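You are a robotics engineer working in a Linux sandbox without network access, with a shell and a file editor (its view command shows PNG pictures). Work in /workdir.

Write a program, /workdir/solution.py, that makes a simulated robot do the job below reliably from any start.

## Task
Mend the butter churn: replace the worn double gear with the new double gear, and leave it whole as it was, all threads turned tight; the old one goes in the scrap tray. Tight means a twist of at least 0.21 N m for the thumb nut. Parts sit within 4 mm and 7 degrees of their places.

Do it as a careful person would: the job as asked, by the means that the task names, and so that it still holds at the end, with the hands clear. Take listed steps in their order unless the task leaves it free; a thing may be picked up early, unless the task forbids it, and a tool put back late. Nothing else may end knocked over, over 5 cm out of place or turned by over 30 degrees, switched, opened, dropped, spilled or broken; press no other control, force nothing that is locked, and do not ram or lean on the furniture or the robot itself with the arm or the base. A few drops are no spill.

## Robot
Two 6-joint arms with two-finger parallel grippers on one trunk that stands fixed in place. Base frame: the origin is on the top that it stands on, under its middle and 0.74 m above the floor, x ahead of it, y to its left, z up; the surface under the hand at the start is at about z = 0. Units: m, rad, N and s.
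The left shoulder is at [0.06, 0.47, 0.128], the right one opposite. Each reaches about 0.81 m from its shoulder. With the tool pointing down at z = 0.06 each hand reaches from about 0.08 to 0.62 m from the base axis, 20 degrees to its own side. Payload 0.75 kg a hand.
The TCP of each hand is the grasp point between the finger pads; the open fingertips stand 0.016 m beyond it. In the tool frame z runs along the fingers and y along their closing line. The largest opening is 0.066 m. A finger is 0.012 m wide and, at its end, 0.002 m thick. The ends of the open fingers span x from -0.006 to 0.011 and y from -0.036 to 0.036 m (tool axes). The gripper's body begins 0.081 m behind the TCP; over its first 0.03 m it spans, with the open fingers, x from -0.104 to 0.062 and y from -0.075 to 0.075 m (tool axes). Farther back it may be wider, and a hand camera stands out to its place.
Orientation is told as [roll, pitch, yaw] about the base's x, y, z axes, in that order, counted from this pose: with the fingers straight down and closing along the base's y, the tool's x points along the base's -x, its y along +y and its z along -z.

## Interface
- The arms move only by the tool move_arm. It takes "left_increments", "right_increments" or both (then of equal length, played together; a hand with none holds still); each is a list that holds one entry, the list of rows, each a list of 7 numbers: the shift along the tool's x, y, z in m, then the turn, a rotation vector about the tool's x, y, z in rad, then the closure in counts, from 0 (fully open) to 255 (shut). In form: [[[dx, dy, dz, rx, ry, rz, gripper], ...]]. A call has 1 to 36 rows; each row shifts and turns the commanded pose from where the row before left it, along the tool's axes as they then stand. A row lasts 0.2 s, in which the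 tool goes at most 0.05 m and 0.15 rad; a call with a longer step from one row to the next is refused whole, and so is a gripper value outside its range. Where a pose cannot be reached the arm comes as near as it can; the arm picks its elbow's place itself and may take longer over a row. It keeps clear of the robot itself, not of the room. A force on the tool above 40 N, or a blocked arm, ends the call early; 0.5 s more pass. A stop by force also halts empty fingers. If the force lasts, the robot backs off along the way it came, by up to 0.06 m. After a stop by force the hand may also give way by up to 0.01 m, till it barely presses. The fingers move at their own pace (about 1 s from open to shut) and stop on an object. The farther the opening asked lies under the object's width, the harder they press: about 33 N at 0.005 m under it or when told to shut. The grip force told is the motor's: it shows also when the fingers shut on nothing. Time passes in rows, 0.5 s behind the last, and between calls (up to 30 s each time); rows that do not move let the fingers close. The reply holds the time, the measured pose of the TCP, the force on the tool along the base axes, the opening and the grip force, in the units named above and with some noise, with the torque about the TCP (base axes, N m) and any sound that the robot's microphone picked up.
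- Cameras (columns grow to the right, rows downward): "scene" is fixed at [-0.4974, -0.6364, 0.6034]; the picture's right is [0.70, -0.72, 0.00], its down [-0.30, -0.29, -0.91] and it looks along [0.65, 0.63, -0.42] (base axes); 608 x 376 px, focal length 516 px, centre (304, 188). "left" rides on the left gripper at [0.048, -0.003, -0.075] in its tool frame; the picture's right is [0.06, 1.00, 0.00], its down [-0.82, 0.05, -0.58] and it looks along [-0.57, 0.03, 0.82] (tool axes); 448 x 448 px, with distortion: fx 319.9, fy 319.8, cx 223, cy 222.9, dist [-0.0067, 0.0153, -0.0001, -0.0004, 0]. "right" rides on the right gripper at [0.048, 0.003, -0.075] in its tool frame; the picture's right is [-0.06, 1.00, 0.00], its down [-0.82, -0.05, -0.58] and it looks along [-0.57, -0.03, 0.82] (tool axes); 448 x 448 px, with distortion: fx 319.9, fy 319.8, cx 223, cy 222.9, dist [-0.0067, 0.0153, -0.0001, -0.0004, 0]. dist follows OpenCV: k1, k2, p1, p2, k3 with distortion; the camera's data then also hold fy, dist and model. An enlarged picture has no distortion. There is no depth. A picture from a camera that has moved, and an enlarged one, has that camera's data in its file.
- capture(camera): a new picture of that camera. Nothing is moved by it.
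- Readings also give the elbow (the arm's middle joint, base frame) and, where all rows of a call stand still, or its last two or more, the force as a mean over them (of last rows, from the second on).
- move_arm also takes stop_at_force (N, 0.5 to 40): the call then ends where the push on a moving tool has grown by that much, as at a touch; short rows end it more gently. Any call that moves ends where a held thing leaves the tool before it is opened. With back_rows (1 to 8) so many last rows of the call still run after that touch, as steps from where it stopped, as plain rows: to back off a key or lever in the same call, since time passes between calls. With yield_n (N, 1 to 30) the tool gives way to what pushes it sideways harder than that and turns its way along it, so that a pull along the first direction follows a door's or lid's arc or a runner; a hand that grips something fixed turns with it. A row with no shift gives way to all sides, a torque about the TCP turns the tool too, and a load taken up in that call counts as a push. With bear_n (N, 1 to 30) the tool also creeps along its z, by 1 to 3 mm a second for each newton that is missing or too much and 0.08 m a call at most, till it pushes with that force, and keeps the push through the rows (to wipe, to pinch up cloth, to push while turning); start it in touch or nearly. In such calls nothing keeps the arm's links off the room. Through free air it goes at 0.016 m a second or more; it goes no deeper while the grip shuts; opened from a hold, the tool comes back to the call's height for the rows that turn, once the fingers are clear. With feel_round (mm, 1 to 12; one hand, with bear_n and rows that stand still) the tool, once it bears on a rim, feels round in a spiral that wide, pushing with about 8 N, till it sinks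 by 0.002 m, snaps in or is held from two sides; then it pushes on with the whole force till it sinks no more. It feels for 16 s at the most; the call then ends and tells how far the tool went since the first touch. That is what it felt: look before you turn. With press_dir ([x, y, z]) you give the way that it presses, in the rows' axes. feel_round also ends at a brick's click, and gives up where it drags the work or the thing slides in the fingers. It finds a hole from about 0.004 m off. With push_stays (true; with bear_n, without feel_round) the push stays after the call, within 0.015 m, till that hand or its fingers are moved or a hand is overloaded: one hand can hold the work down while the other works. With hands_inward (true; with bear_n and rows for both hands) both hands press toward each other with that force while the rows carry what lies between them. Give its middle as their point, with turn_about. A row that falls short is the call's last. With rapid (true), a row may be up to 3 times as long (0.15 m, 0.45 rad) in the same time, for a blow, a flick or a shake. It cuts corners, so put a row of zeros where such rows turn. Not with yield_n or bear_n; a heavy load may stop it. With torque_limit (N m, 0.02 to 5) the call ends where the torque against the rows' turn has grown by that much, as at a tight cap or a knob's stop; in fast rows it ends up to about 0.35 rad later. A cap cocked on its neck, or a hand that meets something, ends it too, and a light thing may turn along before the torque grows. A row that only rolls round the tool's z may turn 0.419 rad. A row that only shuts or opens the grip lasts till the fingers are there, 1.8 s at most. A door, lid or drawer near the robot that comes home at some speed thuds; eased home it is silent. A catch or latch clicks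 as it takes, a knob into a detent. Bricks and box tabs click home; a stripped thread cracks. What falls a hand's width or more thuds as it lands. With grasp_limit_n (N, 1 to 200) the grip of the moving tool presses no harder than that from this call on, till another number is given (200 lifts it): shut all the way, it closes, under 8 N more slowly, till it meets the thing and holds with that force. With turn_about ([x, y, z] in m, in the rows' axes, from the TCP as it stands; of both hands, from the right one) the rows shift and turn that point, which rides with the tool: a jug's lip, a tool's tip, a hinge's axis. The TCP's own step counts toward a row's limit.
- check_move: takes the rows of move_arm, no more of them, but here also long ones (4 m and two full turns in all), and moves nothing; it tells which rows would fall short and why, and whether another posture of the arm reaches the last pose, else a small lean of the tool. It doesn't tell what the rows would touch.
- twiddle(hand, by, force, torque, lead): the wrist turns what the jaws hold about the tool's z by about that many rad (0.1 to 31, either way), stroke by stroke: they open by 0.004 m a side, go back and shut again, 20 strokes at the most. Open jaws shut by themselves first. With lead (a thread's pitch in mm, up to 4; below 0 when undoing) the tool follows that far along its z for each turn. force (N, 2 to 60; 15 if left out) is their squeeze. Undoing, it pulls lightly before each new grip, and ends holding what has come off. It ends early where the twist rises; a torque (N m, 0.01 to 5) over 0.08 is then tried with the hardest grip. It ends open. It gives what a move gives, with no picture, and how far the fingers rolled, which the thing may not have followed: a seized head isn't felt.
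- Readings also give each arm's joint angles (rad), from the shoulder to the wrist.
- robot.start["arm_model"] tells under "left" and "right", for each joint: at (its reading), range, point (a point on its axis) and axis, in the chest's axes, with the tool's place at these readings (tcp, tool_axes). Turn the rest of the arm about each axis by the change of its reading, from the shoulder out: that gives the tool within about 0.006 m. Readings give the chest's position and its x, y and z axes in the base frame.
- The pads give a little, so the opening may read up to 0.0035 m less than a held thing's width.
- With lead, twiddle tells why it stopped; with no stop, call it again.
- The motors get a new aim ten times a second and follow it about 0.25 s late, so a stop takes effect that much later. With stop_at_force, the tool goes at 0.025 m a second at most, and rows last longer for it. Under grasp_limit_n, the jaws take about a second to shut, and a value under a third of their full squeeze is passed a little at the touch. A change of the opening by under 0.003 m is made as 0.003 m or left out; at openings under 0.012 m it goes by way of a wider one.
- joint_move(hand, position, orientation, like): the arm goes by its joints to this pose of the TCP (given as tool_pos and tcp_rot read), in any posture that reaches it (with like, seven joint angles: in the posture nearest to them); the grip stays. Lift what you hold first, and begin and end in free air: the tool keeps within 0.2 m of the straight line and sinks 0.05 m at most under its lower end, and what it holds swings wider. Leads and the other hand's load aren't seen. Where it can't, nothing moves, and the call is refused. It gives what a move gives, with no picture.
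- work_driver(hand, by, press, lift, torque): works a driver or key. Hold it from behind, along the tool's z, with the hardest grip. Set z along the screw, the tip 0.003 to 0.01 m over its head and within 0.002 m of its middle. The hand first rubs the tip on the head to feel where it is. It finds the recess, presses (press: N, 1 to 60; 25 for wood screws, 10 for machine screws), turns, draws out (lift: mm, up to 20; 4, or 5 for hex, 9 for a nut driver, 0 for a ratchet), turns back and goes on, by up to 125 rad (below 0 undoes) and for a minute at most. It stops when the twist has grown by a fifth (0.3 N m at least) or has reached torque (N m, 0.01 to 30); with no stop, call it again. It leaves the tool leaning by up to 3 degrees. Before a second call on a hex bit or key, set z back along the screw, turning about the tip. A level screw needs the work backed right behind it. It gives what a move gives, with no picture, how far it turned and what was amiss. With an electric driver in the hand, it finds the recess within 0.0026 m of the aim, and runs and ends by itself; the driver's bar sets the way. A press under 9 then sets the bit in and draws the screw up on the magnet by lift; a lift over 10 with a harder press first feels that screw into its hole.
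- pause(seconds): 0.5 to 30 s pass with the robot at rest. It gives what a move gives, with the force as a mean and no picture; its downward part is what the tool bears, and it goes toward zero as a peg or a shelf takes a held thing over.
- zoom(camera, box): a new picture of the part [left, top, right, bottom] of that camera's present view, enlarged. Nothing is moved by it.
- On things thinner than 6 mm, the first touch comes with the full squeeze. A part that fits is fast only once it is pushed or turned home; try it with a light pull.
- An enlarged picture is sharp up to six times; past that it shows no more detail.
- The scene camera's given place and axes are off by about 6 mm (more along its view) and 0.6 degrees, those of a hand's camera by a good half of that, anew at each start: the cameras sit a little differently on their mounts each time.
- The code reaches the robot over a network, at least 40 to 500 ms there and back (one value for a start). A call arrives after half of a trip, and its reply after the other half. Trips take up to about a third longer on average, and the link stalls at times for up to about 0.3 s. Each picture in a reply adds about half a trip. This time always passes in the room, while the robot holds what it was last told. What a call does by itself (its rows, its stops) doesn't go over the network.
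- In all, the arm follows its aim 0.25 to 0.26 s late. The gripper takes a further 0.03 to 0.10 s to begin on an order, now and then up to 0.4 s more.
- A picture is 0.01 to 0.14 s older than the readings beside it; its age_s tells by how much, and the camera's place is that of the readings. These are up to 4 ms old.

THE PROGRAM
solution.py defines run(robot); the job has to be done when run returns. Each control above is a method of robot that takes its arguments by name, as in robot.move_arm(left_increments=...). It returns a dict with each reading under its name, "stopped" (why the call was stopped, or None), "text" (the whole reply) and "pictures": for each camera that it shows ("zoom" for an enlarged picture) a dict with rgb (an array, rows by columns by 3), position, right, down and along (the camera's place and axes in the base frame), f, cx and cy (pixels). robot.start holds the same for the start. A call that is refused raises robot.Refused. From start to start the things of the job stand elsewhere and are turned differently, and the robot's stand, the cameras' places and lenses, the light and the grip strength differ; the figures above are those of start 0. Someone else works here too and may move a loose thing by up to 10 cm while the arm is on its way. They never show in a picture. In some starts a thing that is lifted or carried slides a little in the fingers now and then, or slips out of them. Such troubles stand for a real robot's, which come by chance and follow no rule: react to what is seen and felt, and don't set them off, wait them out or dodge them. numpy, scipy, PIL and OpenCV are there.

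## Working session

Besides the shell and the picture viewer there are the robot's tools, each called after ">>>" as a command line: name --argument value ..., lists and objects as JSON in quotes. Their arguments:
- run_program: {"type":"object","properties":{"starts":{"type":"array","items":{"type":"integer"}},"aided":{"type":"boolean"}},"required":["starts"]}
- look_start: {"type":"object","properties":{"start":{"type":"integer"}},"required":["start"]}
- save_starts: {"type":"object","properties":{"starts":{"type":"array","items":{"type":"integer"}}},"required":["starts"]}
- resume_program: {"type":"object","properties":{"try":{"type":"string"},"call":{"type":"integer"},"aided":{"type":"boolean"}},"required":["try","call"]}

Start 0 reads:
clock: 0.0
left_tool_pos: [0.3011, 0.4694, 0.3325]
left_tcp_rot: [0.002, 0.012, 0.0]
left_contact_force: [-0.1, -0.1, 0.9]
left_moment: [0.03, 0.01, -0.04]
left_gripper_width: 0.0659
left_grip_force: 0.0
left_joint angles: [0.003, -0.325, 0.0, 1.552, -0.002, 1.927, 0.002]
left_elbow: [0.0211, 0.4698, 0.4308]
right_tool_pos: [0.277, -0.3137, 0.3362]
right_tcp_rot: [-0.007, 0.009, 0.002]
right_contact_force: [0.9, 0.0, -0.8]
right_moment: [0.01, 0.03, 0.0]
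right_gripper_width: 0.0659
right_grip_force: 0.1
right_joint angles: [0.625, -0.236, 0.0, 1.459, 0.0, 1.93, 0.621]
right_elbow: [0.05, -0.4769, 0.434]
chest position: [0.0001, -0.0, 0.128]
chest axes: [[1.0, -0.0002, 0.0], [0.0002, 1.0, 0.0], [0.0, 0.0, 1.0]]
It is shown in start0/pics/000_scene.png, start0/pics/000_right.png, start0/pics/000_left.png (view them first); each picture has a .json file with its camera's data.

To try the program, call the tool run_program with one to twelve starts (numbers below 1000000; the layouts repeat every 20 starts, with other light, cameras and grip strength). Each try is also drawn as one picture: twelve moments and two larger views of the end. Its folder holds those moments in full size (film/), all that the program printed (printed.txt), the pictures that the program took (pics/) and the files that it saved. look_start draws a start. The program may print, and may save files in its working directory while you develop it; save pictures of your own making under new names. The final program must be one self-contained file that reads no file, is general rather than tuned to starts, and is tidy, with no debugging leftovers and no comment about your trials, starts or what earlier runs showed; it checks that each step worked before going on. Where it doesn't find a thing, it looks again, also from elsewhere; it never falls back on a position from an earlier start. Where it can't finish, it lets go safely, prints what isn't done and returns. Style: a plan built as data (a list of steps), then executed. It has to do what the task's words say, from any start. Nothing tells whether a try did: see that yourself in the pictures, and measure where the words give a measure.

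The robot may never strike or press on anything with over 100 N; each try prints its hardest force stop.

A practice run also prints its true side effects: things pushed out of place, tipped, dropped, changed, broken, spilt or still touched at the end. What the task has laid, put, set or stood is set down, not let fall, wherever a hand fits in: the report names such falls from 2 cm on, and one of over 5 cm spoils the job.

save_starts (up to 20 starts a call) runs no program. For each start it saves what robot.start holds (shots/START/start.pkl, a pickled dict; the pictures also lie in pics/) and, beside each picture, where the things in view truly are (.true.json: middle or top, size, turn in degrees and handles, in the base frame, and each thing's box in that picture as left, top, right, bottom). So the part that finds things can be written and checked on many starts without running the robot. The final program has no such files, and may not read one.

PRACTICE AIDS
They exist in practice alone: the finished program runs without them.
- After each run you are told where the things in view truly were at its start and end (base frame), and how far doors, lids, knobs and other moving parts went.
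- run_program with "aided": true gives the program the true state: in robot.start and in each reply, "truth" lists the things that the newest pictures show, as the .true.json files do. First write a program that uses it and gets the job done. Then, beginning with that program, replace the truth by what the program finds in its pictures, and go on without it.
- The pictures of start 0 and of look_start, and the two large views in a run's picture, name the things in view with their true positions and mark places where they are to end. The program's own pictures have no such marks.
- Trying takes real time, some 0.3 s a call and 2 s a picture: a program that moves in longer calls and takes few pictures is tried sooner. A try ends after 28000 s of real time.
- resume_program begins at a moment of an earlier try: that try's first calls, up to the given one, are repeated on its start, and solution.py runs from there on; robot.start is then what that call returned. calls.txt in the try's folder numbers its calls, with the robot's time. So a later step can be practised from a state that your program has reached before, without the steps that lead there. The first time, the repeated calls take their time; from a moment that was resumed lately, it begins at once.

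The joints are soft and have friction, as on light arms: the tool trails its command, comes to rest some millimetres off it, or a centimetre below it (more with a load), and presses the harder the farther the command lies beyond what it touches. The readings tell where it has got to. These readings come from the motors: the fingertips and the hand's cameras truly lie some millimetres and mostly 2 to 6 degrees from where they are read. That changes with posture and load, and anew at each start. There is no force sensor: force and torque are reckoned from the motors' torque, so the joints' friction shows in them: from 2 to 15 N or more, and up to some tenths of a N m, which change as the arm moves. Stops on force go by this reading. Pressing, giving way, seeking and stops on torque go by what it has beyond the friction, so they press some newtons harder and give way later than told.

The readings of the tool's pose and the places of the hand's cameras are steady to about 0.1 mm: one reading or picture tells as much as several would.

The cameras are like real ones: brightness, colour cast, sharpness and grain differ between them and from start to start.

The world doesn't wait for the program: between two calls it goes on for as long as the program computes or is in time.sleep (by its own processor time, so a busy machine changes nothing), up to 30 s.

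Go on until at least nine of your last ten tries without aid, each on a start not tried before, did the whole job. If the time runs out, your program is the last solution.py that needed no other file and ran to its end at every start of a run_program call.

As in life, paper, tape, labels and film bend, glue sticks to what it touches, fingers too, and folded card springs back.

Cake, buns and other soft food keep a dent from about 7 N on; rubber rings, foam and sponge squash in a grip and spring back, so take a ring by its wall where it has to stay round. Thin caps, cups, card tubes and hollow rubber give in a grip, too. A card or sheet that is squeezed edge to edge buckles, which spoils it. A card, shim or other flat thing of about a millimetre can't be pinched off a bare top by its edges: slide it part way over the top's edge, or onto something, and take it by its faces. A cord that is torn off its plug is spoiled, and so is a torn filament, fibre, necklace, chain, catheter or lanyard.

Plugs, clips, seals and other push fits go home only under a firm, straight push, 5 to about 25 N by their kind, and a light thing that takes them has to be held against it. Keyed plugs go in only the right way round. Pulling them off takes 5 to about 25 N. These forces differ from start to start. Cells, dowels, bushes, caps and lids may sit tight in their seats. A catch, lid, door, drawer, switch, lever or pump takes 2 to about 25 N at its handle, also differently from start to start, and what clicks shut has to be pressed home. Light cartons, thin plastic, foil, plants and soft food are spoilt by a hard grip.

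```bash
cd /workdir; ls -laR . | head -50; cat start0/pics/*.json; nproc; free -g; python3 -c "import numpy, scipy, cv2, PIL; print(numpy.__version__, scipy.__version__, cv2.__version__, PIL.__version__)"; python3 --version
```

```text
.:
total 16
drwxr-xr-x  4 agent agent 4096 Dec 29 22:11 .
drwxr-xr-x 22 root  root  4096 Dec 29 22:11 ..
drwxr-xr-x  2 agent agent 4096 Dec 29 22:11 pics
drwxr-xr-x  3 agent agent 4096 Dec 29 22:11 start0

./pics:
total 8
drwxr-xr-x 2 agent agent 4096 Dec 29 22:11 .
drwxr-xr-x 4 agent agent 4096 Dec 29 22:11 ..

./start0:
total 12
drwxr-xr-x 3 agent agent 4096 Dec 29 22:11 .
drwxr-xr-x 4 agent agent 4096 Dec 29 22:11 ..
drwxr-xr-x 2 agent agent 4096 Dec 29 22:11 pics

./start0/pics:
total 976
drwxr-xr-x 2 agent agent   4096 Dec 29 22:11 .
drwxr-xr-x 3 agent agent   4096 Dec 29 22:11 ..
-rw-r--r-- 1 agent agent    278 Jan  1  1970 000_left.json
-rw-r--r-- 1 agent agent 270025 Jan  1  1970 000_left.png
-rw-r--r-- 1 agent agent    279 Jan  1  1970 000_right.json
-rw-r--r-- 1 agent agent 292768 Jan  1  1970 000_right.png
-rw-r--r-- 1 agent agent    199 Jan  1  1970 000_scene.json
-rw-r--r-- 1 agent agent 413180 Jan  1  1970 000_scene.png
{"position": [0.2533, 0.4668, 0.4083], "right": [-0.0603, 0.9982, 0.0008], "down": [0.8231, 0.0492, 0.5659], "along": [0.5649, 0.0347, -0.8245], "f": 319.9, "cx": 223.0, "cy": 222.9, "fy": 319.8, "dist": [-0.0067, 0.0153, -0.0001, -0.0004, 0], "model": "radial", "age_s": 0.027}{"position": [0.2289, -0.3107, 0.4103], "right": [0.0584, 0.9983, -0.0087], "down": [0.821, -0.043, 0.5692], "along": [0.5679, -0.0405, -0.8221], "f": 319.9, "cx": 223.0, "cy": 222.9, "fy": 319.8, "dist": [-0.0067, 0.0153, -0.0001, -0.0004, 0], "model": "radial", "age_s": 0.024}{"position": [-0.4974, -0.6364, 0.6034], "right": [0.6959,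 -0.7181, 0.0], "down": [-0.3003, -0.291, -0.9084], "along": [0.6524, 0.6321, -0.4181], "f": 516.5, "cx": 304.0, "cy": 188.0, "age_s": 0.038}2
               total        used        free      shared  buff/cache   available
Mem:               3           0           3           0           0           3
Swap:              0           0           0
2.3.5 1.16.1 4.12.0 12.3.0
Python 3.13.15
```

View /workdir/start0/pics/000_scene.png

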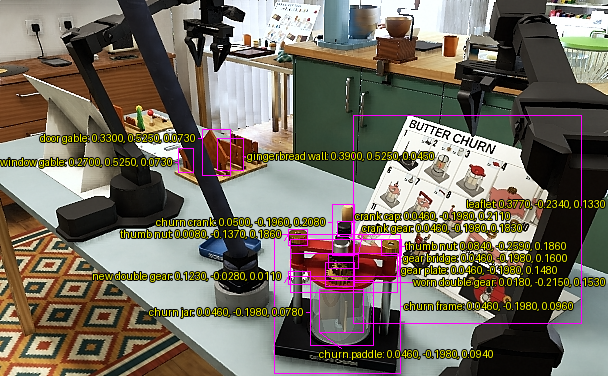

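View /workdir/start0/pics/000_right.png

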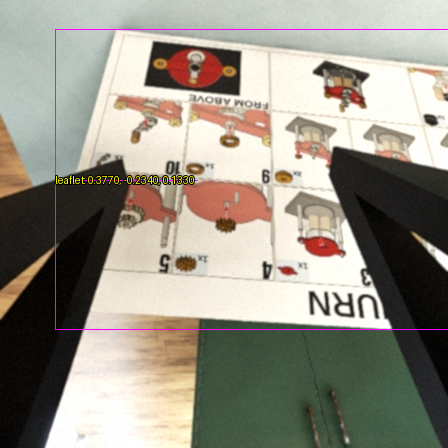

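View /workdir/start0/pics/000_left.png

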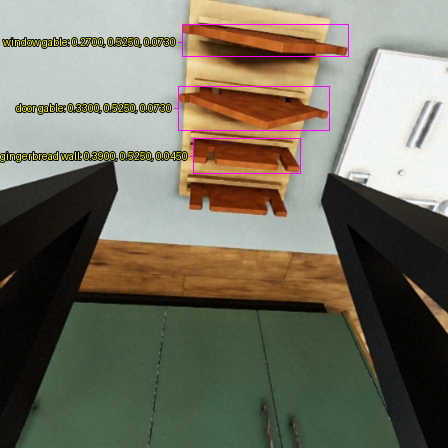

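>>> save_starts --starts '[0,1,2,3,4,5,6,7,8,9,10,11,12,13,14,15,16,17,18,19]'

```text
shots/0: start.pkl, pics/000_scene.true.json, pics/000_right.true.json, pics/000_left.true.json
shots/1: start.pkl, pics/000_scene.true.json, pics/000_right.true.json, pics/000_left.true.json
shots/2: start.pkl, pics/000_scene.true.json, pics/000_right.true.json, pics/000_left.true.json
shots/3: start.pkl, pics/000_scene.true.json, pics/000_right.true.json, pics/000_left.true.json
shots/4: start.pkl, pics/000_scene.true.json, pics/000_right.true.json, pics/000_left.true.json
shots/5: start.pkl, pics/000_scene.true.json, pics/000_right.true.json, pics/000_left.true.json
shots/6: start.pkl, pics/000_scene.true.json, pics/000_right.true.json, pics/000_left.true.json
shots/7: start.pkl, pics/000_scene.true.json, pics/000_right.true.json, pics/000_left.true.json
shots/8: start.pkl, pics/000_scene.true.json, pics/000_right.true.json, pics/000_left.true.json
shots/9: start.pkl, pics/000_scene.true.json, pics/000_right.true.json, pics/000_left.true.json
shots/10: start.pkl, pics/000_scene.true.json, pics/000_right.true.json, pics/000_left.true.json
shots/11: start.pkl, pics/000_scene.true.json, pics/000_right.true.json, pics/000_left.true.json
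shots/12: start.pkl, pics/000_scene.true.json, pics/000_right.true.json, pics/000_left.true.json
shots/13: start.pkl, pics/000_scene.true.json, pics/000_right.true.json, pics/000_left.true.json
shots/14: start.pkl, pics/000_scene.true.json, pics/000_right.true.json, pics/000_left.true.json
shots/15: start.pkl, pics/000_scene.true.json, pics/000_right.true.json, pics/000_left.true.json
shots/16: start.pkl, pics/000_scene.true.json, pics/000_right.true.json, pics/000_left.true.json
shots/17: start.pkl, pics/000_scene.true.json, pics/000_right.true.json, pics/000_left.true.json
shots/18: start.pkl, pics/000_scene.true.json, pics/000_right.true.json, pics/000_left.true.json
shots/19: start.pkl, pics/000_scene.true.json, pics/000_right.true.json, pics/000_left.true.json
```

>>> look_start --start 1

```text
clock: 0.0
left_tool_pos: [0.3006, 0.4697, 0.3249]
left_tcp_rot: [0.0, 0.012, 0.0]
left_contact_force: [-0.2, -0.3, 0.2]
left_moment: [-0.01, 0.01, 0.01]
left_gripper_width: 0.0661
left_grip_force: 0.0
left_joint angles: [0.002, -0.333, 0.0, 1.587, 0.0, 1.901, 0.002]
left_elbow: [0.018, 0.47, 0.431]
right_tool_pos: [0.261, -0.3275, 0.3788]
right_tcp_rot: [-0.007, 0.007, 0.0]
right_contact_force: [0.6, 0.4, -0.7]
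right_moment: [0.01, 0.02, 0.0]
right_gripper_width: 0.0661
right_grip_force: 0.1
right_joint angles: [0.618, -0.243, 0.0, 1.309, -0.002, 2.086, 0.616]
right_elbow: [0.048, -0.478, 0.434]
chest position: [0.0001, 0.0001, 0.1279]
chest axes: [[1.0, -0.0002, 0.0], [0.0002, 1.0, 0.0], [0.0, 0.0, 1.0]]
pictures: runs/002_start1/pics/000_scene.png, runs/002_start1/pics/000_right.png, runs/002_start1/pics/000_left.png
```

```bash
cd /workdir; ls -R shots/0; cat shots/0/pics/000_scene.true.json; echo; python3 -c "
import pickle
d=pickle.load(open('shots/0/start.pkl','rb'))
for k,v in d.items():
    if k=='pictures':
        for c,p in v.items(): print(c,{a:(b if a!='rgb' else b.shape) for a,b in p.items()})
    else: print(k,repr(v))
"
```

```text
shots/0:
pics
start.pkl

shots/0/pics:
000_left.json
000_left.png
000_left.true.json
000_right.json
000_right.png
000_right.true.json
000_scene.json
000_scene.png
000_scene.true.json
{"time_s": 0.0, "things": [{"name": "churn frame", "centre": [0.046, -0.198, 0.096], "size": [0.194, 0.136, 0.191], "yaw": -58.0, "tilt": 0, "foot_top_z": [0.0, 0.191], "box": [274, 234, 400, 373]}, {"name": "churn jar", "centre": [0.046, -0.198, 0.078], "size": [0.1, 0.1, 0.111], "yaw": -58.0, "tilt": 0, "foot_top_z": [0.022, 0.133], "box": [310, 280, 373, 345]}, {"name": "churn paddle", "centre": [0.046, -0.198, 0.094], "size": [0.069, 0.069, 0.135], "yaw": -58.0, "tilt": 0, "foot_top_z": [0.027, 0.162], "box": [319, 289, 363, 332]}, {"name": "gear plate", "centre": [0.046, -0.198, 0.148], "size": [0.17, 0.112, 0.028], "yaw": -58.0, "tilt": 0, "foot_top_z": [0.134, 0.162], "box": [290, 253, 397, 292]}, {"name": "new double gear", "centre": [0.123, -0.028, 0.011], "size": [0.043, 0.043, 0.022], "yaw": 51.0, "tilt": 0, "foot_top_z": [0.0, 0.022], "box":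 [288, 271, 310, 284]}, {"name": "crank gear", "centre": [0.046, -0.198, 0.183], "size": [0.047, 0.047, 0.057], "yaw": -58.0, "tilt": 0, "foot_top_z": [0.154, 0.211], "box": [328, 254, 358, 268]}, {"name": "gear bridge", "centre": [0.046, -0.198, 0.16], "size": [0.17, 0.036, 0.036], "yaw": -58.0, "tilt": 0, "foot_top_z": [0.142, 0.178], "box": [290, 239, 399, 276]}, {"name": "churn crank", "centre": [0.05, -0.196, 0.208], "size": [0.025, 0.09, 0.042], "yaw": -58.0, "tilt": 0, "foot_top_z": [0.187, 0.229], "box": [332, 204, 354, 255]}, {"name": "crank cap", "centre": [0.046, -0.198, 0.211], "size": [0.022, 0.022, 0.015], "yaw": -58.0, "tilt": 0, "foot_top_z": [0.203, 0.218], "box": [337, 221, 351, 236]}, {"name": "thumb nut", "centre": [0.008, -0.137, 0.186], "size": [0.03, 0.03, 0.015], "yaw": -58.0, "tilt": 0, "foot_top_z": [0.178, 0.193], "box": [288, 229, 307, 245]}, {"name": "thumb nut", "centre": [0.084, -0.259, 0.186], "size": [0.03, 0.03, 0.015], "yaw": -58.0, "tilt": 0, "foot_top_z": [0.178, 0.193], "box": [381, 239, 401, 255]}, {"name": "worn double gear", "centre": [0.018, -0.215, 0.153], "size": [0.043, 0.043, 0.022], "yaw": -58.0, "tilt": 0, "foot_top_z": [0.142, 0.164], "box": [325, 262, 354, 286]}, {"name": "door gable", "centre": [0.33, 0.525, 0.073], "size": [0.158, 0.007, 0.125], "yaw": 90.0, "tilt": 0, "foot_top_z": [0.01, 0.135], "box": [202, 129, 230, 175]}, {"name": "window gable", "centre": [0.27, 0.525, 0.073], "size": [0.158, 0.007, 0.125], "yaw": 90.0, "tilt": 0, "foot_top_z": [0.01, 0.135], "box": [178, 148, 193, 172]}, {"name": "leaflet", "centre": [0.377, -0.234, 0.133], "size": [0.42, 0.193, 0.265], "yaw": -99.0, "tilt": 0, "foot_top_z": [0.0, 0.265], "box": [353, 115, 581, 323]}, {"name": "gingerbread wall", "centre": [0.39, 0.525, 0.045], "size":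 [0.12, 0.007, 0.07], "yaw": 90.0, "tilt": 0, "foot_top_z": [0.01, 0.08], "box": [217, 138, 243, 170]}]}
stopped None
text 'clock: 0.0\nleft_tool_pos: [0.3011, 0.4694, 0.3325]\nleft_tcp_rot: [0.002, 0.012, 0.0]\nleft_contact_force: [-0.1, -0.1, 0.9]\nleft_moment: [0.03, 0.01, -0.04]\nleft_gripper_width: 0.0659\nleft_grip_force: 0.0\nleft_joint angles: [0.003, -0.325, 0.0, 1.552, -0.002, 1.927, 0.002]\nleft_elbow: [0.0211, 0.4698, 0.4308]\nright_tool_pos: [0.277, -0.3137, 0.3362]\nright_tcp_rot: [-0.007, 0.009, 0.002]\nright_contact_force: [0.9, 0.0, -0.8]\nright_moment: [0.01, 0.03, 0.0]\nright_gripper_width: 0.0659\nright_grip_force: 0.1\nright_joint angles: [0.625, -0.236, 0.0, 1.459, 0.0, 1.93, 0.621]\nright_elbow: [0.05, -0.4769, 0.434]\nchest position: [0.0001, -0.0, 0.128]\nchest axes: [[1.0, -0.0002, 0.0], [0.0002, 1.0, 0.0], [0.0, 0.0, 1.0]]'
clock 0.0
left_tool_pos [0.3011, 0.4694, 0.3325]
left_tcp_rot [0.002, 0.012, 0.0]
left_contact_force [-0.1, -0.1, 0.9]
left_moment [0.03, 0.01, -0.04]
left_gripper_width 0.0659
left_grip_force 0.0
left_joint angles [0.003, -0.325, 0.0, 1.552, -0.002, 1.927, 0.002]
left_elbow [0.0211, 0.4698, 0.4308]
right_tool_pos [0.277, -0.3137, 0.3362]
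right_tcp_rot [-0.007, 0.009, 0.002]
right_contact_force [0.9, 0.0, -0.8]
right_moment [0.01, 0.03, 0.0]
right_gripper_width 0.0659
right_grip_force 0.1
right_joint angles [0.625, -0.236, 0.0, 1.459, 0.0, 1.93, 0.621]
right_elbow [0.05, -0.4769, 0.434]
chest position [0.0001, -0.0, 0.128]
chest axes [[1.0, -0.0002, 0.0], [0.0002, 1.0, 0.0], [0.0, 0.0, 1.0]]
scene {'position': array([-0.4974, -0.6364,  0.6034]), 'right': array([ 0.6959, -0.7181,  0.    ]), 'down': array([-0.3003, -0.291 , -0.9084]), 'along': array([ 0.6524,  0.6321, -0.4181]), 'f': 516.5, 'cx': 304.0, 'cy': 188.0, 'age_s': 0.038, 'rgb': (376, 608, 3)}
right {'position': array([ 0.2289, -0.3107,  0.4103]), 'right': array([ 0.0584,  0.9983, -0.0087]), 'down': array([ 0.821 , -0.043 ,  0.5692]), 'along': array([ 0.5679, -0.0405, -0.8221]), 'f': 319.9, 'cx': 223.0, 'cy': 222.9, 'fy': 319.8, 'dist': array([-0.0067,  0.0153, -0.0001, -0.0004,  0.    ]), 'model': 'radial', 'age_s': 0.024, 'rgb': (448, 448, 3)}
left {'position': array([0.2533, 0.4668, 0.4083]), 'right': array([-6.030e-02,  9.982e-01,  8.000e-04]), 'down': array([0.8231, 0.0492, 0.5659]), 'along': array([ 0.5649,  0.0347, -0.8245]), 'f': 319.9, 'cx': 223.0, 'cy': 222.9, 'fy': 319.8, 'dist': array([-0.0067,  0.0153, -0.0001, -0.0004,  0.    ]), 'model': 'radial', 'age_s': 0.027, 'rgb': (448, 448, 3)}
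arm_model {'left': {'at': [0.00332, -0.32393, 0.00017, 1.5516, -0.00192, 1.92684, 0.00244], 'range': [[-3.05433, 3.05433], [-1.81514, 1.22173], [0.0, 0.0], [0.03491, 3.10669], [-3.05433, 3.05433], [-1.8326, 2.19911], [-3.05433, 3.05433]], 'point': [[0.06, 0.47, -0.048], [0.06, 0.47, 0.0], [0.06, 0.47, 0.0], [0.021, 0.4701, 0.3034], [0.2093, 0.4695, 0.3707], [0.3035, 0.4692, 0.4043], [0.3021, 0.4694, 0.2996]], 'axis': [[0.0, 0.0, -1.0], [0.0034, 1.0, 0.0], [0.0, 0.0, 0.0], [0.0034, 1.0, 0.0], [-0.9417, 0.0032, -0.3364], [0.0028, 1.0, 0.0018], [0.0129, -0.0018, 0.9999]], 'slides': [False, False, False, False, False, False, False], 'tcp': [0.301, 0.4695, 0.2046], 'tool_axes': [[-0.9999, -0.0005, 0.0121], [-0.0005, 1.0, 0.0018], [-0.0121, 0.0018, -0.9999]]}, 'right': {'at': [0.6243, -0.23579, 0.0, 1.4584, -0.00052, 1.93051, 0.62169], 'range': [[-3.05433, 3.05433], [-1.81514, 1.22173], [0.0, 0.0], [0.03491, 3.10669], [-3.05433, 3.05433], [-1.8326, 2.19911], [-3.05433, 3.05433]], 'point': [[0.06, -0.47, -0.048], [0.06, -0.47, 0.0], [0.06, -0.47, 0.0], [0.0501, -0.4771, 0.3056], [0.2026, -0.3672, 0.3739], [0.2789, -0.3123, 0.408], [0.2779, -0.313, 0.3033]], 'axis': [[0.0, 0.0, 1.0], [-0.5846, 0.8113, 0.0], [0.0, 0.0, 0.0], [-0.5846, 0.8113, 0.0], [0.7626, 0.5495, 0.3412], [-0.5845, 0.8114, -0.0004], [-0.0091, -0.007, -0.9999]], 'slides': [False, False, False, False, False, False, False], 'tcp': [0.2772, -0.3137, 0.2083], 'tool_axes': [[-1.0, -0.0017, 0.0083], [-0.0018, 1.0, -0.007], [-0.0083, -0.007, -0.9999]]}}
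```

```bash
cd /workdir; python3 -c "
from PIL import Image
for b in range(0,20,6):
    ims=[Image.open(f'shots/{i}/pics/000_scene.png') for i in range(b,min(b+6,20))]
    W,H=ims[0].size
    o=Image.new('RGB',(W*2,H*3))
    for k,im in enumerate(ims): o.paste(im,((k%2)*W,(k//2)*H))
    o.save(f'pics/m{b}.png')
"
```

```text
(no output)
```

View /workdir/pics/m0.png

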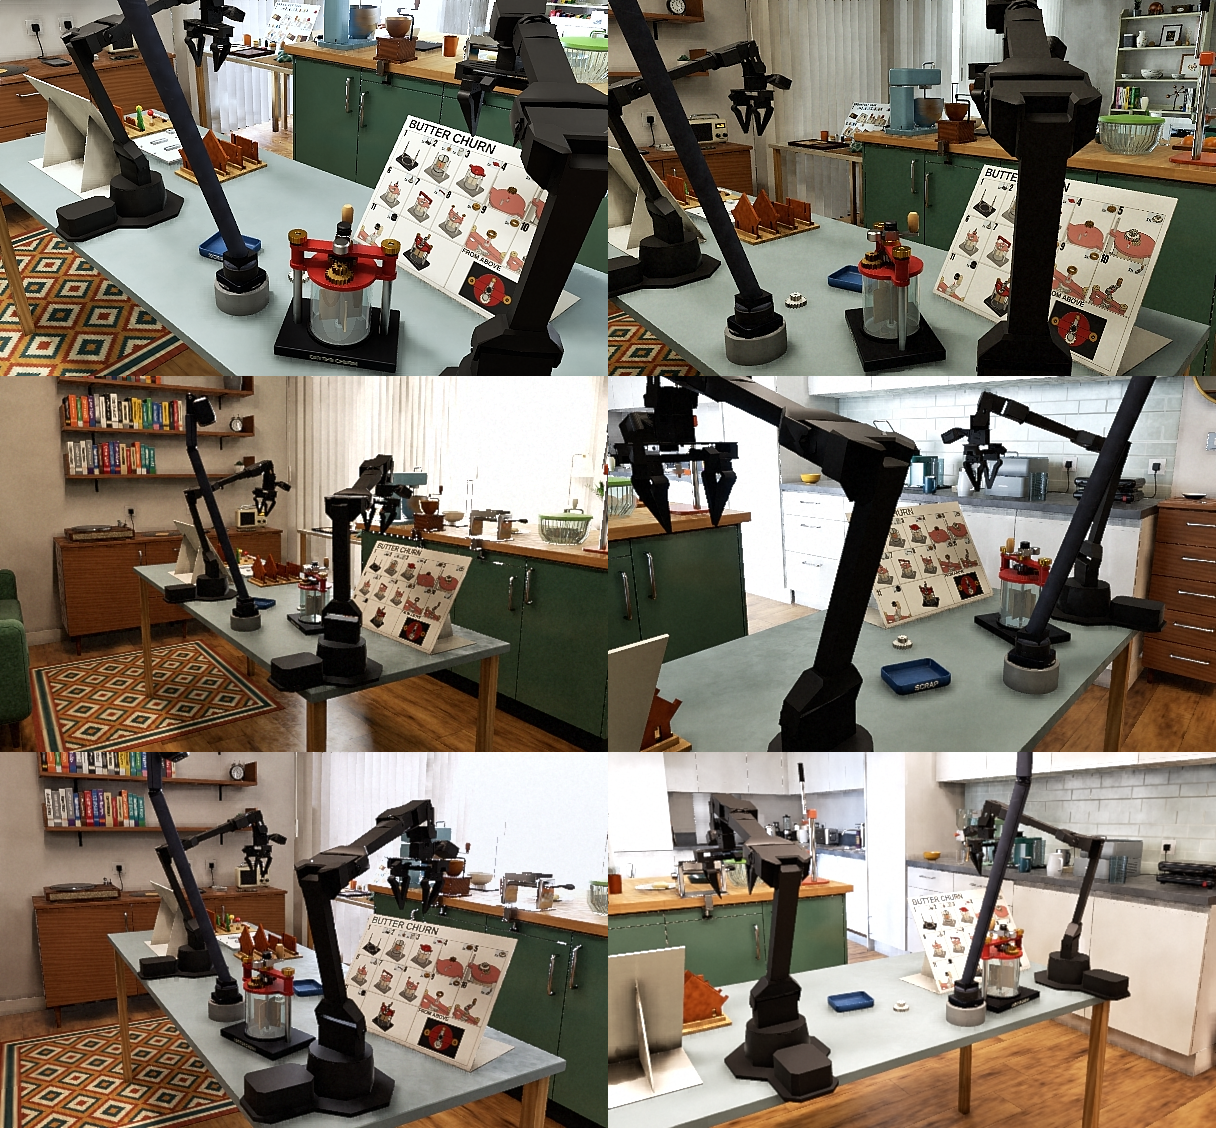

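```bash
cd /workdir; python3 -c "
import json,pickle
for i in range(20):
    d=json.load(open(f'shots/{i}/pics/000_scene.true.json'))
    s=pickle.load(open(f'shots/{i}/start.pkl','rb'))
    print(i,s['left_tool_pos'],s['right_tool_pos'],s['pictures']['scene']['position'])
    for t in d['things']:
        if t['name'] in ('churn frame','new double gear','churn crank','worn double gear','leaflet') or 'tray' in t['name'] or not any(w in t['name'] for w in ('churn','gear','crank','thumb')):
            print('   ',t['name'],t['centre'],t['size'],t['yaw'])
"
```

```text
0 [0.3011, 0.4694, 0.3325] [0.277, -0.3137, 0.3362] [-0.4974 -0.6364  0.6034]
    churn frame [0.046, -0.198, 0.096] [0.194, 0.136, 0.191] -58.0
    new double gear [0.123, -0.028, 0.011] [0.043, 0.043, 0.022] 51.0
    churn crank [0.05, -0.196, 0.208] [0.025, 0.09, 0.042] -58.0
    worn double gear [0.018, -0.215, 0.153] [0.043, 0.043, 0.022] -58.0
    door gable [0.33, 0.525, 0.073] [0.158, 0.007, 0.125] 90.0
    window gable [0.27, 0.525, 0.073] [0.158, 0.007, 0.125] 90.0
    leaflet [0.377, -0.234, 0.133] [0.42, 0.193, 0.265] -99.0
    gingerbread wall [0.39, 0.525, 0.045] [0.12, 0.007, 0.07] 90.0
1 [0.3006, 0.4697, 0.3249] [0.261, -0.3275, 0.3788] [-0.4132 -0.7285  0.46  ]
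    churn frame [0.18, -0.143, 0.096] [0.194, 0.136, 0.191] -122.0
    new double gear [0.153, 0.102, 0.011] [0.043, 0.043, 0.022] -78.0
    churn crank [0.184, -0.146, 0.208] [0.025, 0.09, 0.042] -122.0
    worn double gear [0.153, -0.126, 0.153] [0.043, 0.043, 0.022] -122.0
    window gable [0.32, 0.575, 0.073] [0.158, 0.007, 0.125] 90.0
2 [0.3009, 0.4697, 0.3334] [0.3158, -0.2749, 0.3352] [-0.6562 -1.5174  0.515 ]
    churn frame [0.204, -0.103, 0.096] [0.194, 0.136, 0.191] -101.0
    new double gear [0.271, 0.092, 0.011] [0.043, 0.043, 0.022] -134.0
    churn crank [0.209, -0.104, 0.208] [0.025, 0.09, 0.042] -101.0
    worn double gear [0.172, -0.097, 0.153] [0.043, 0.043, 0.022] -101.0
    leaflet [0.428, -0.292, 0.133] [0.42, 0.193, 0.265] -89.0
    window gable [0.32, 0.575, 0.073] [0.158, 0.007, 0.125] 90.0
    door gable [0.38, 0.575, 0.073] [0.158, 0.007, 0.125] 90.0
    gingerbread wall [0.44, 0.575, 0.045] [0.12, 0.007, 0.07] 90.0
    biscuit rack [0.41, 0.575, 0.011] [0.15, 0.23, 0.022] 90.0
3 [0.3009, 0.4705, 0.3313] [0.2834, -0.3087, 0.3365] [-0.3502  0.8488  0.4333]
    churn frame [0.128, -0.23, 0.096] [0.194, 0.136, 0.191] -29.0
    new double gear [0.296, 0.005, 0.011] [0.043, 0.043, 0.022] -115.0
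    churn crank [0.13, -0.226, 0.208] [0.025, 0.09, 0.042] -29.0
    worn double gear [0.112, -0.259, 0.153] [0.043, 0.043, 0.022] -29.0
    window gable [0.32, 0.575, 0.073] [0.158, 0.007, 0.125] 90.0
4 [0.3009, 0.4703, 0.3323] [0.2922, -0.3872, 0.3367] [-0.4425 -1.2544  0.5106]
    churn frame [0.027, -0.202, 0.096] [0.194, 0.136, 0.191] -74.0
    new double gear [0.166, 0.026, 0.011] [0.043, 0.043, 0.022] -160.0
    churn crank [0.031, -0.2, 0.208] [0.025, 0.09, 0.042] -74.0
    worn double gear [-0.005, -0.211, 0.153] [0.043, 0.043, 0.022] -74.0
    leaflet [0.38, -0.319, 0.133] [0.42, 0.193, 0.265] -78.0
    door gable [0.33, 0.525, 0.073] [0.158, 0.007, 0.125] 90.0
    window gable [0.27, 0.525, 0.073] [0.158, 0.007, 0.125] 90.0
5 [0.3008, 0.4705, 0.3317] [0.3255, -0.3642, 0.3362] [-0.9396  0.8119  0.5078]
    churn frame [0.053, -0.173, 0.096] [0.194, 0.136, 0.191] -82.0
    new double gear [0.15, 0.097, 0.011] [0.043, 0.043, 0.022] 165.0
    churn crank [0.057, -0.172, 0.208] [0.025, 0.09, 0.042] -82.0
    worn double gear [0.021, -0.177, 0.153] [0.043, 0.043, 0.022] -82.0
    leaflet [0.297, -0.26, 0.133] [0.42, 0.193, 0.265] -85.0
    window gable [0.32, 0.575, 0.073] [0.158, 0.007, 0.125] 90.0
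    door gable [0.38, 0.575, 0.073] [0.158, 0.007, 0.125] 90.0
6 [0.301, 0.4705, 0.332] [0.2839, -0.389, 0.3365] [0.0624 0.9574 0.4754]
    churn frame [0.199, -0.152, 0.096] [0.194, 0.136, 0.191] -80.0
    new double gear [0.218, 0.282, 0.011] [0.043, 0.043, 0.022] 123.0
    churn crank [0.203, -0.151, 0.208] [0.025, 0.09, 0.042] -80.0
    worn double gear [0.167, -0.157, 0.153] [0.043, 0.043, 0.022] -80.0
    window gable [0.32, 0.575, 0.073] [0.158, 0.007, 0.125] 90.0
    door gable [0.38, 0.575, 0.073] [0.158, 0.007, 0.125] 90.0
    leaflet [0.437, -0.266, 0.133] [0.42, 0.193, 0.265] -102.0
7 [0.3006, 0.4698, 0.3327] [0.2552, -0.3859, 0.3366] [-0.4749  0.6329  0.7409]
    churn frame [0.155, -0.159, 0.096] [0.194, 0.136, 0.191] -128.0
    new double gear [0.292, 0.142, 0.011] [0.043, 0.043, 0.022] -144.0
    churn crank [0.159, -0.161, 0.208] [0.025, 0.09, 0.042] -128.0
    worn double gear [0.13, -0.139, 0.153] [0.043, 0.043, 0.022] -128.0
    window gable [0.32, 0.575, 0.073] [0.158, 0.007, 0.125] 90.0
    door gable [0.38, 0.575, 0.073] [0.158, 0.007, 0.125] 90.0
    gingerbread wall [0.44, 0.575, 0.045] [0.12, 0.007, 0.07] 90.0
8 [0.3073, 0.1765, 0.3352] [0.2663, -0.1121, 0.3347] [-0.7159  0.8748  0.6591]
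    churn frame [0.182, -0.007, 0.096] [0.194, 0.136, 0.191] -48.0
    new double gear [0.36, 0.127, 0.011] [0.043, 0.043, 0.022] -111.0
    churn crank [0.185, -0.004, 0.208] [0.025, 0.09, 0.042] -48.0
    worn double gear [0.157, -0.029, 0.153] [0.043, 0.043, 0.022] -48.0
    leaflet [0.478, -0.194, 0.133] [0.42, 0.193, 0.265] -82.0
    scrap tray [0.056, 0.25, 0.011] [0.11, 0.09, 0.022] -73.0
9 [0.3008, 0.4703, 0.3319] [0.2539, -0.333, 0.3363] [-0.3585  0.9184  0.4051]
    churn frame [0.134, -0.216, 0.096] [0.194, 0.136, 0.191] -139.0
    new double gear [0.242, 0.062, 0.011] [0.043, 0.043, 0.022] -98.0
    churn crank [0.137, -0.219, 0.208] [0.025, 0.09, 0.042] -139.0
    worn double gear [0.113, -0.191, 0.153] [0.043, 0.043, 0.022] -139.0
    window gable [0.32, 0.575, 0.073] [0.158, 0.007, 0.125] 90.0
    door gable [0.38, 0.575, 0.073] [0.158, 0.007, 0.125] 90.0
10 [0.3009, 0.4704, 0.3329] [0.2889, -0.415, 0.3367] [-0.695  0.961  0.773]
    churn frame [0.143, -0.241, 0.096] [0.194, 0.136, 0.191] -132.0
    new double gear [0.213, -0.001, 0.011] [0.043, 0.043, 0.022] -13.0
    churn crank [0.147, -0.244, 0.208] [0.025, 0.09, 0.042] -132.0
    worn double gear [0.119, -0.219, 0.153] [0.043, 0.043, 0.022] -132.0
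    window gable [0.32, 0.575, 0.073] [0.158, 0.007, 0.125] 90.0
    door gable [0.38, 0.575, 0.073] [0.158, 0.007, 0.125] 90.0
    leaflet [0.398, -0.276, 0.133] [0.42, 0.193, 0.265] -91.0
    gingerbread wall [0.44, 0.575, 0.045] [0.12, 0.007, 0.07] 90.0
11 [0.3005, 0.4704, 0.3304] [0.3049, -0.1788, 0.3352] [-0.4698 -0.831   0.4267]
    churn frame [0.154, -0.033, 0.096] [0.194, 0.136, 0.191] -89.0
    new double gear [0.173, 0.126, 0.011] [0.043, 0.043, 0.022] -125.0
    churn crank [0.159, -0.033, 0.208] [0.025, 0.09, 0.042] -89.0
    worn double gear [0.122, -0.033, 0.153] [0.043, 0.043, 0.022] -89.0
    window gable [0.32, 0.575, 0.073] [0.158, 0.007, 0.125] 90.0
12 [0.3011, 0.4695, 0.3523] [0.3214, -0.464, 0.357] [-0.5023  0.6106  0.6253]
    churn frame [0.132, -0.213, 0.096] [0.194, 0.136, 0.191] -21.0
    new double gear [0.114, 0.107, 0.011] [0.043, 0.043, 0.022] 140.0
    churn crank [0.134, -0.209, 0.208] [0.025, 0.09, 0.042] -21.0
    window gable [0.32, 0.575, 0.073] [0.158, 0.007, 0.125] 90.0
    door gable [0.38, 0.575, 0.073] [0.158, 0.007, 0.125] 90.0
    gingerbread wall [0.44, 0.575, 0.045] [0.12, 0.007, 0.07] 90.0
    biscuit rack [0.41, 0.575, 0.011] [0.15, 0.23, 0.022] 90.0
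13 [0.3008, 0.4705, 0.3317] [0.3301, -0.3738, 0.3362] [-0.3889  0.7995  0.6455]
    churn frame [0.156, -0.223, 0.096] [0.194, 0.136, 0.191] -70.0
    new double gear [0.091, -0.029, 0.011] [0.043, 0.043, 0.022] -17.0
    churn crank [0.16, -0.222, 0.208] [0.025, 0.09, 0.042] -70.0
    worn double gear [0.126, -0.234, 0.153] [0.043, 0.043, 0.022] -70.0
    leaflet [0.412, -0.281, 0.133] [0.42, 0.193, 0.265] -86.0
    window gable [0.32, 0.575, 0.073] [0.158, 0.007, 0.125] 90.0
14 [0.3005, 0.4701, 0.3249] [0.2407, -0.3426, 0.383] [-1.0858 -1.1389  0.7494]
    churn frame [0.091, -0.206, 0.096] [0.194, 0.136, 0.191] -35.0
    new double gear [0.111, 0.035, 0.011] [0.043, 0.043, 0.022] -29.0
    churn crank [0.093, -0.203, 0.208] [0.025, 0.09, 0.042] -35.0
    worn double gear [0.072, -0.233, 0.153] [0.043, 0.043, 0.022] -35.0
    window gable [0.32, 0.575, 0.073] [0.158, 0.007, 0.125] 90.0
    door gable [0.38, 0.575, 0.073] [0.158, 0.007, 0.125] 90.0
    gingerbread wall [0.44, 0.575, 0.045] [0.12, 0.007, 0.07] 90.0
    leaflet [0.391, -0.305, 0.133] [0.42, 0.193, 0.265] -93.0
15 [0.3007, 0.4706, 0.3252] [0.2711, -0.319, 0.3715] [-0.6205  1.1018  0.5209]
    churn frame [0.144, -0.185, 0.096] [0.194, 0.136, 0.191] -46.0
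    new double gear [0.125, 0.109, 0.011] [0.043, 0.043, 0.022] 56.0
    churn crank [0.147, -0.182, 0.208] [0.025, 0.09, 0.042] -46.0
    worn double gear [0.121, -0.207, 0.153] [0.043, 0.043, 0.022] -46.0
    window gable [0.32, 0.575, 0.073] [0.158, 0.007, 0.125] 90.0
    door gable [0.38, 0.575, 0.073] [0.158, 0.007, 0.125] 90.0
    gingerbread wall [0.44, 0.575, 0.045] [0.12, 0.007, 0.07] 90.0
    leaflet [0.433, -0.196, 0.133] [0.42, 0.193, 0.265] -95.0
16 [0.3008, 0.4704, 0.3326] [0.2988, -0.3607, 0.3366] [-1.0338  0.5942  0.7158]
    churn frame [0.064, -0.24, 0.096] [0.194, 0.136, 0.191] -73.0
    new double gear [0.221, 0.149, 0.011] [0.043, 0.043, 0.022] 24.0
    churn crank [0.068, -0.239, 0.208] [0.025, 0.09, 0.042] -73.0
    worn double gear [0.033, -0.25, 0.153] [0.043, 0.043, 0.022] -73.0
    window gable [0.32, 0.575, 0.073] [0.158, 0.007, 0.125] 90.0
    door gable [0.38, 0.575, 0.073] [0.158, 0.007, 0.125] 90.0
17 [0.3008, 0.4702, 0.3315] [0.2861, -0.3053, 0.3359] [-0.5798 -0.5054  0.5126]
    churn frame [0.112, -0.23, 0.096] [0.194, 0.136, 0.191] -71.0
    new double gear [0.142, 0.153, 0.011] [0.043, 0.043, 0.022] -140.0
    churn crank [0.116, -0.229, 0.208] [0.025, 0.09, 0.042] -71.0
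    worn double gear [0.081, -0.241, 0.153] [0.043, 0.043, 0.022] -71.0
    window gable [0.32, 0.575, 0.073] [0.158, 0.007, 0.125] 90.0
    door gable [0.38, 0.575, 0.073] [0.158, 0.007, 0.125] 90.0
    leaflet [0.436, -0.205, 0.133] [0.42, 0.193, 0.265] -99.0
18 [0.3008, 0.4705, 0.3307] [0.2706, -0.356, 0.3362] [-0.4476  0.8042  0.5402]
    churn frame [0.081, -0.226, 0.096] [0.194, 0.136, 0.191] -71.0
    new double gear [0.041, 0.159, 0.011] [0.043, 0.043, 0.022] 152.0
    churn crank [0.085, -0.225, 0.208] [0.025, 0.09, 0.042] -71.0
    worn double gear [0.05, -0.237, 0.153] [0.043, 0.043, 0.022] -71.0
    window gable [0.32, 0.575, 0.073] [0.158, 0.007, 0.125] 90.0
    door gable [0.38, 0.575, 0.073] [0.158, 0.007, 0.125] 90.0
    leaflet [0.393, -0.214, 0.133] [0.42, 0.193, 0.265] -92.0
    gingerbread wall [0.44, 0.575, 0.045] [0.12, 0.007, 0.07] 90.0
19 [0.301, 0.4705, 0.3323] [0.2971, -0.4241, 0.3363] [-0.8515 -1.4767  0.6274]
    churn frame [0.092, -0.194, 0.096] [0.194, 0.136, 0.191] -115.0
    new double gear [0.224, 0.085, 0.011] [0.043, 0.043, 0.022] 153.0
    churn crank [0.097, -0.196, 0.208] [0.025, 0.09, 0.042] -115.0
    worn double gear [0.063, -0.18, 0.153] [0.043, 0.043, 0.022] -115.0
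    door gable [0.33, 0.525, 0.073] [0.158, 0.007, 0.125] 90.0
    window gable [0.27, 0.525, 0.073] [0.158, 0.007, 0.125] 90.0
    leaflet [0.424, -0.348, 0.133] [0.42, 0.193, 0.265] -83.0
    gingerbread wall [0.39, 0.525, 0.045] [0.12, 0.007, 0.07] 90.0
    gingerbread wall [0.45, 0.525, 0.045] [0.12, 0.007, 0.07] 90.0
    biscuit rack [0.36, 0.525, 0.011] [0.15, 0.23, 0.022] 90.0
```

View /workdir/pics/m6.png

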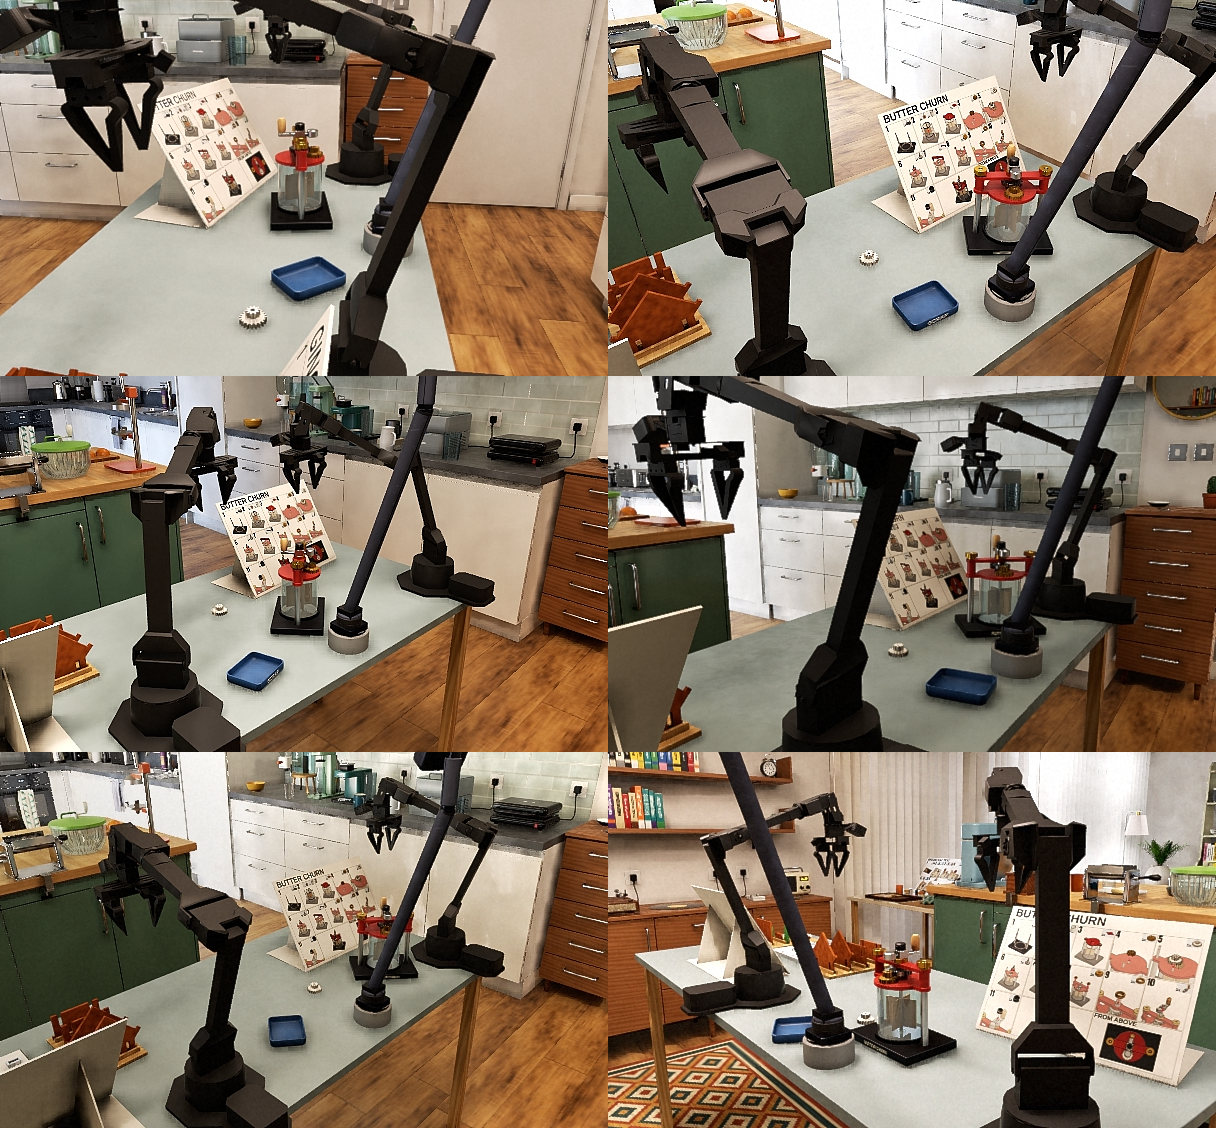

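View /workdir/pics/m12.png

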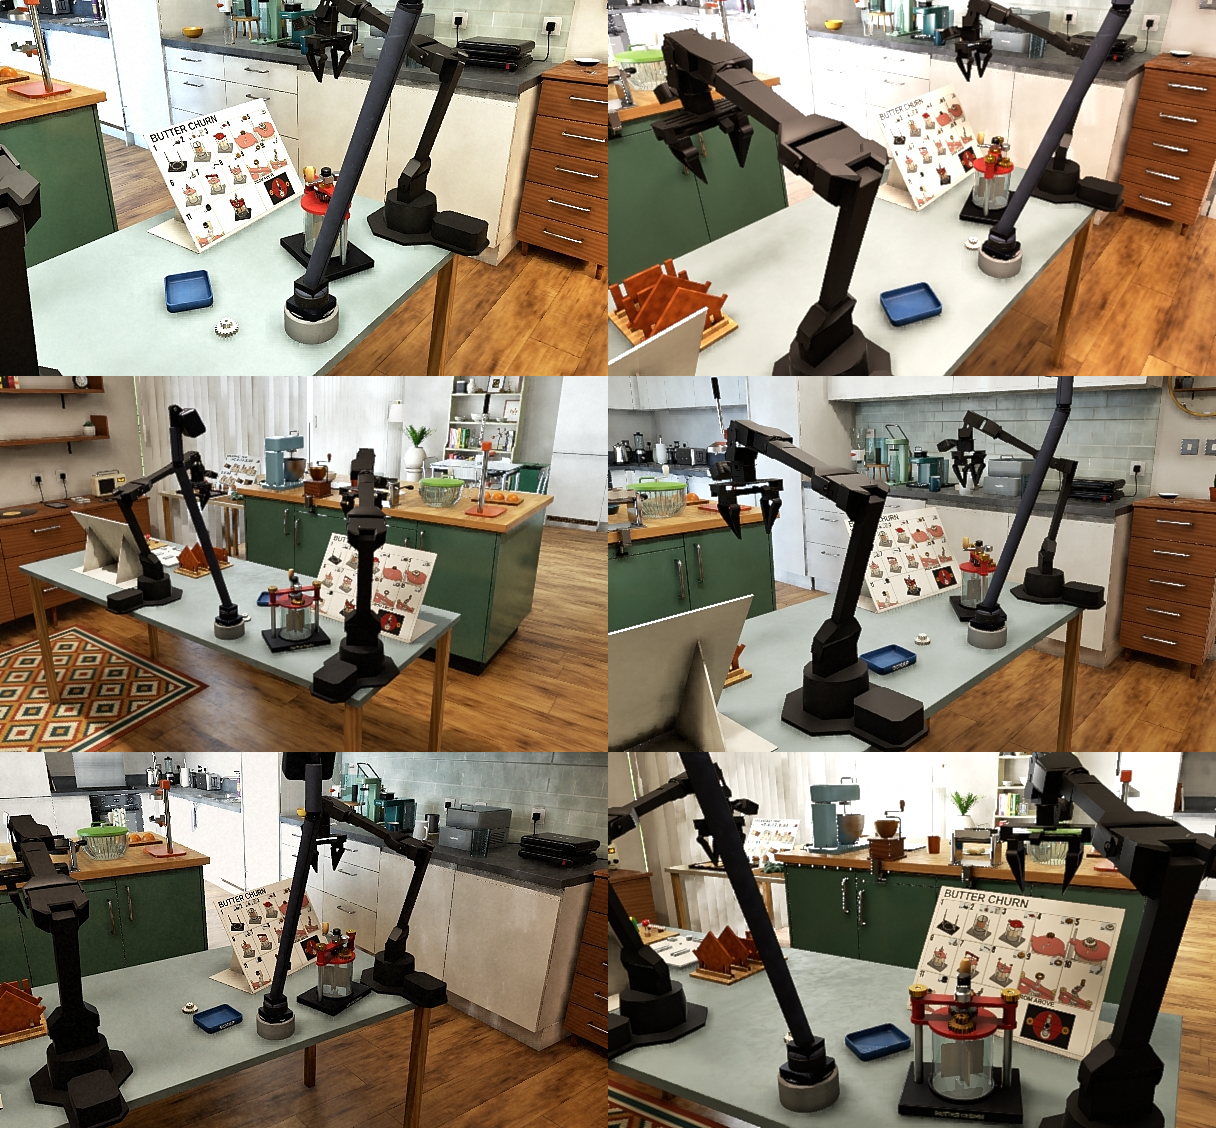

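```bash
cd /workdir; cat > solution.py <<'EOF'
from PIL import Image
def run(robot):
    def z(name, box, cam='scene'):
        r = robot.zoom(camera=cam, box=box)
        p = r['pictures']['zoom']
        print(name, p['rgb'].shape, {k: v for k, v in p.items() if k != 'rgb'})
        Image.fromarray(p['rgb']).save(name + '.png')
    z('leaf', [310, 125, 530, 320])
    z('l1', [325, 140, 425, 220])
    z('l2', [415, 150, 515, 230])
    z('l3', [315, 195, 415, 275])
    z('l4', [405, 205, 505, 285])
    z('churn', [280, 195, 430, 376])
    z('churn2', [295, 200, 415, 290])
    print(dir(robot))
EOF
```

```text
(no output)
```

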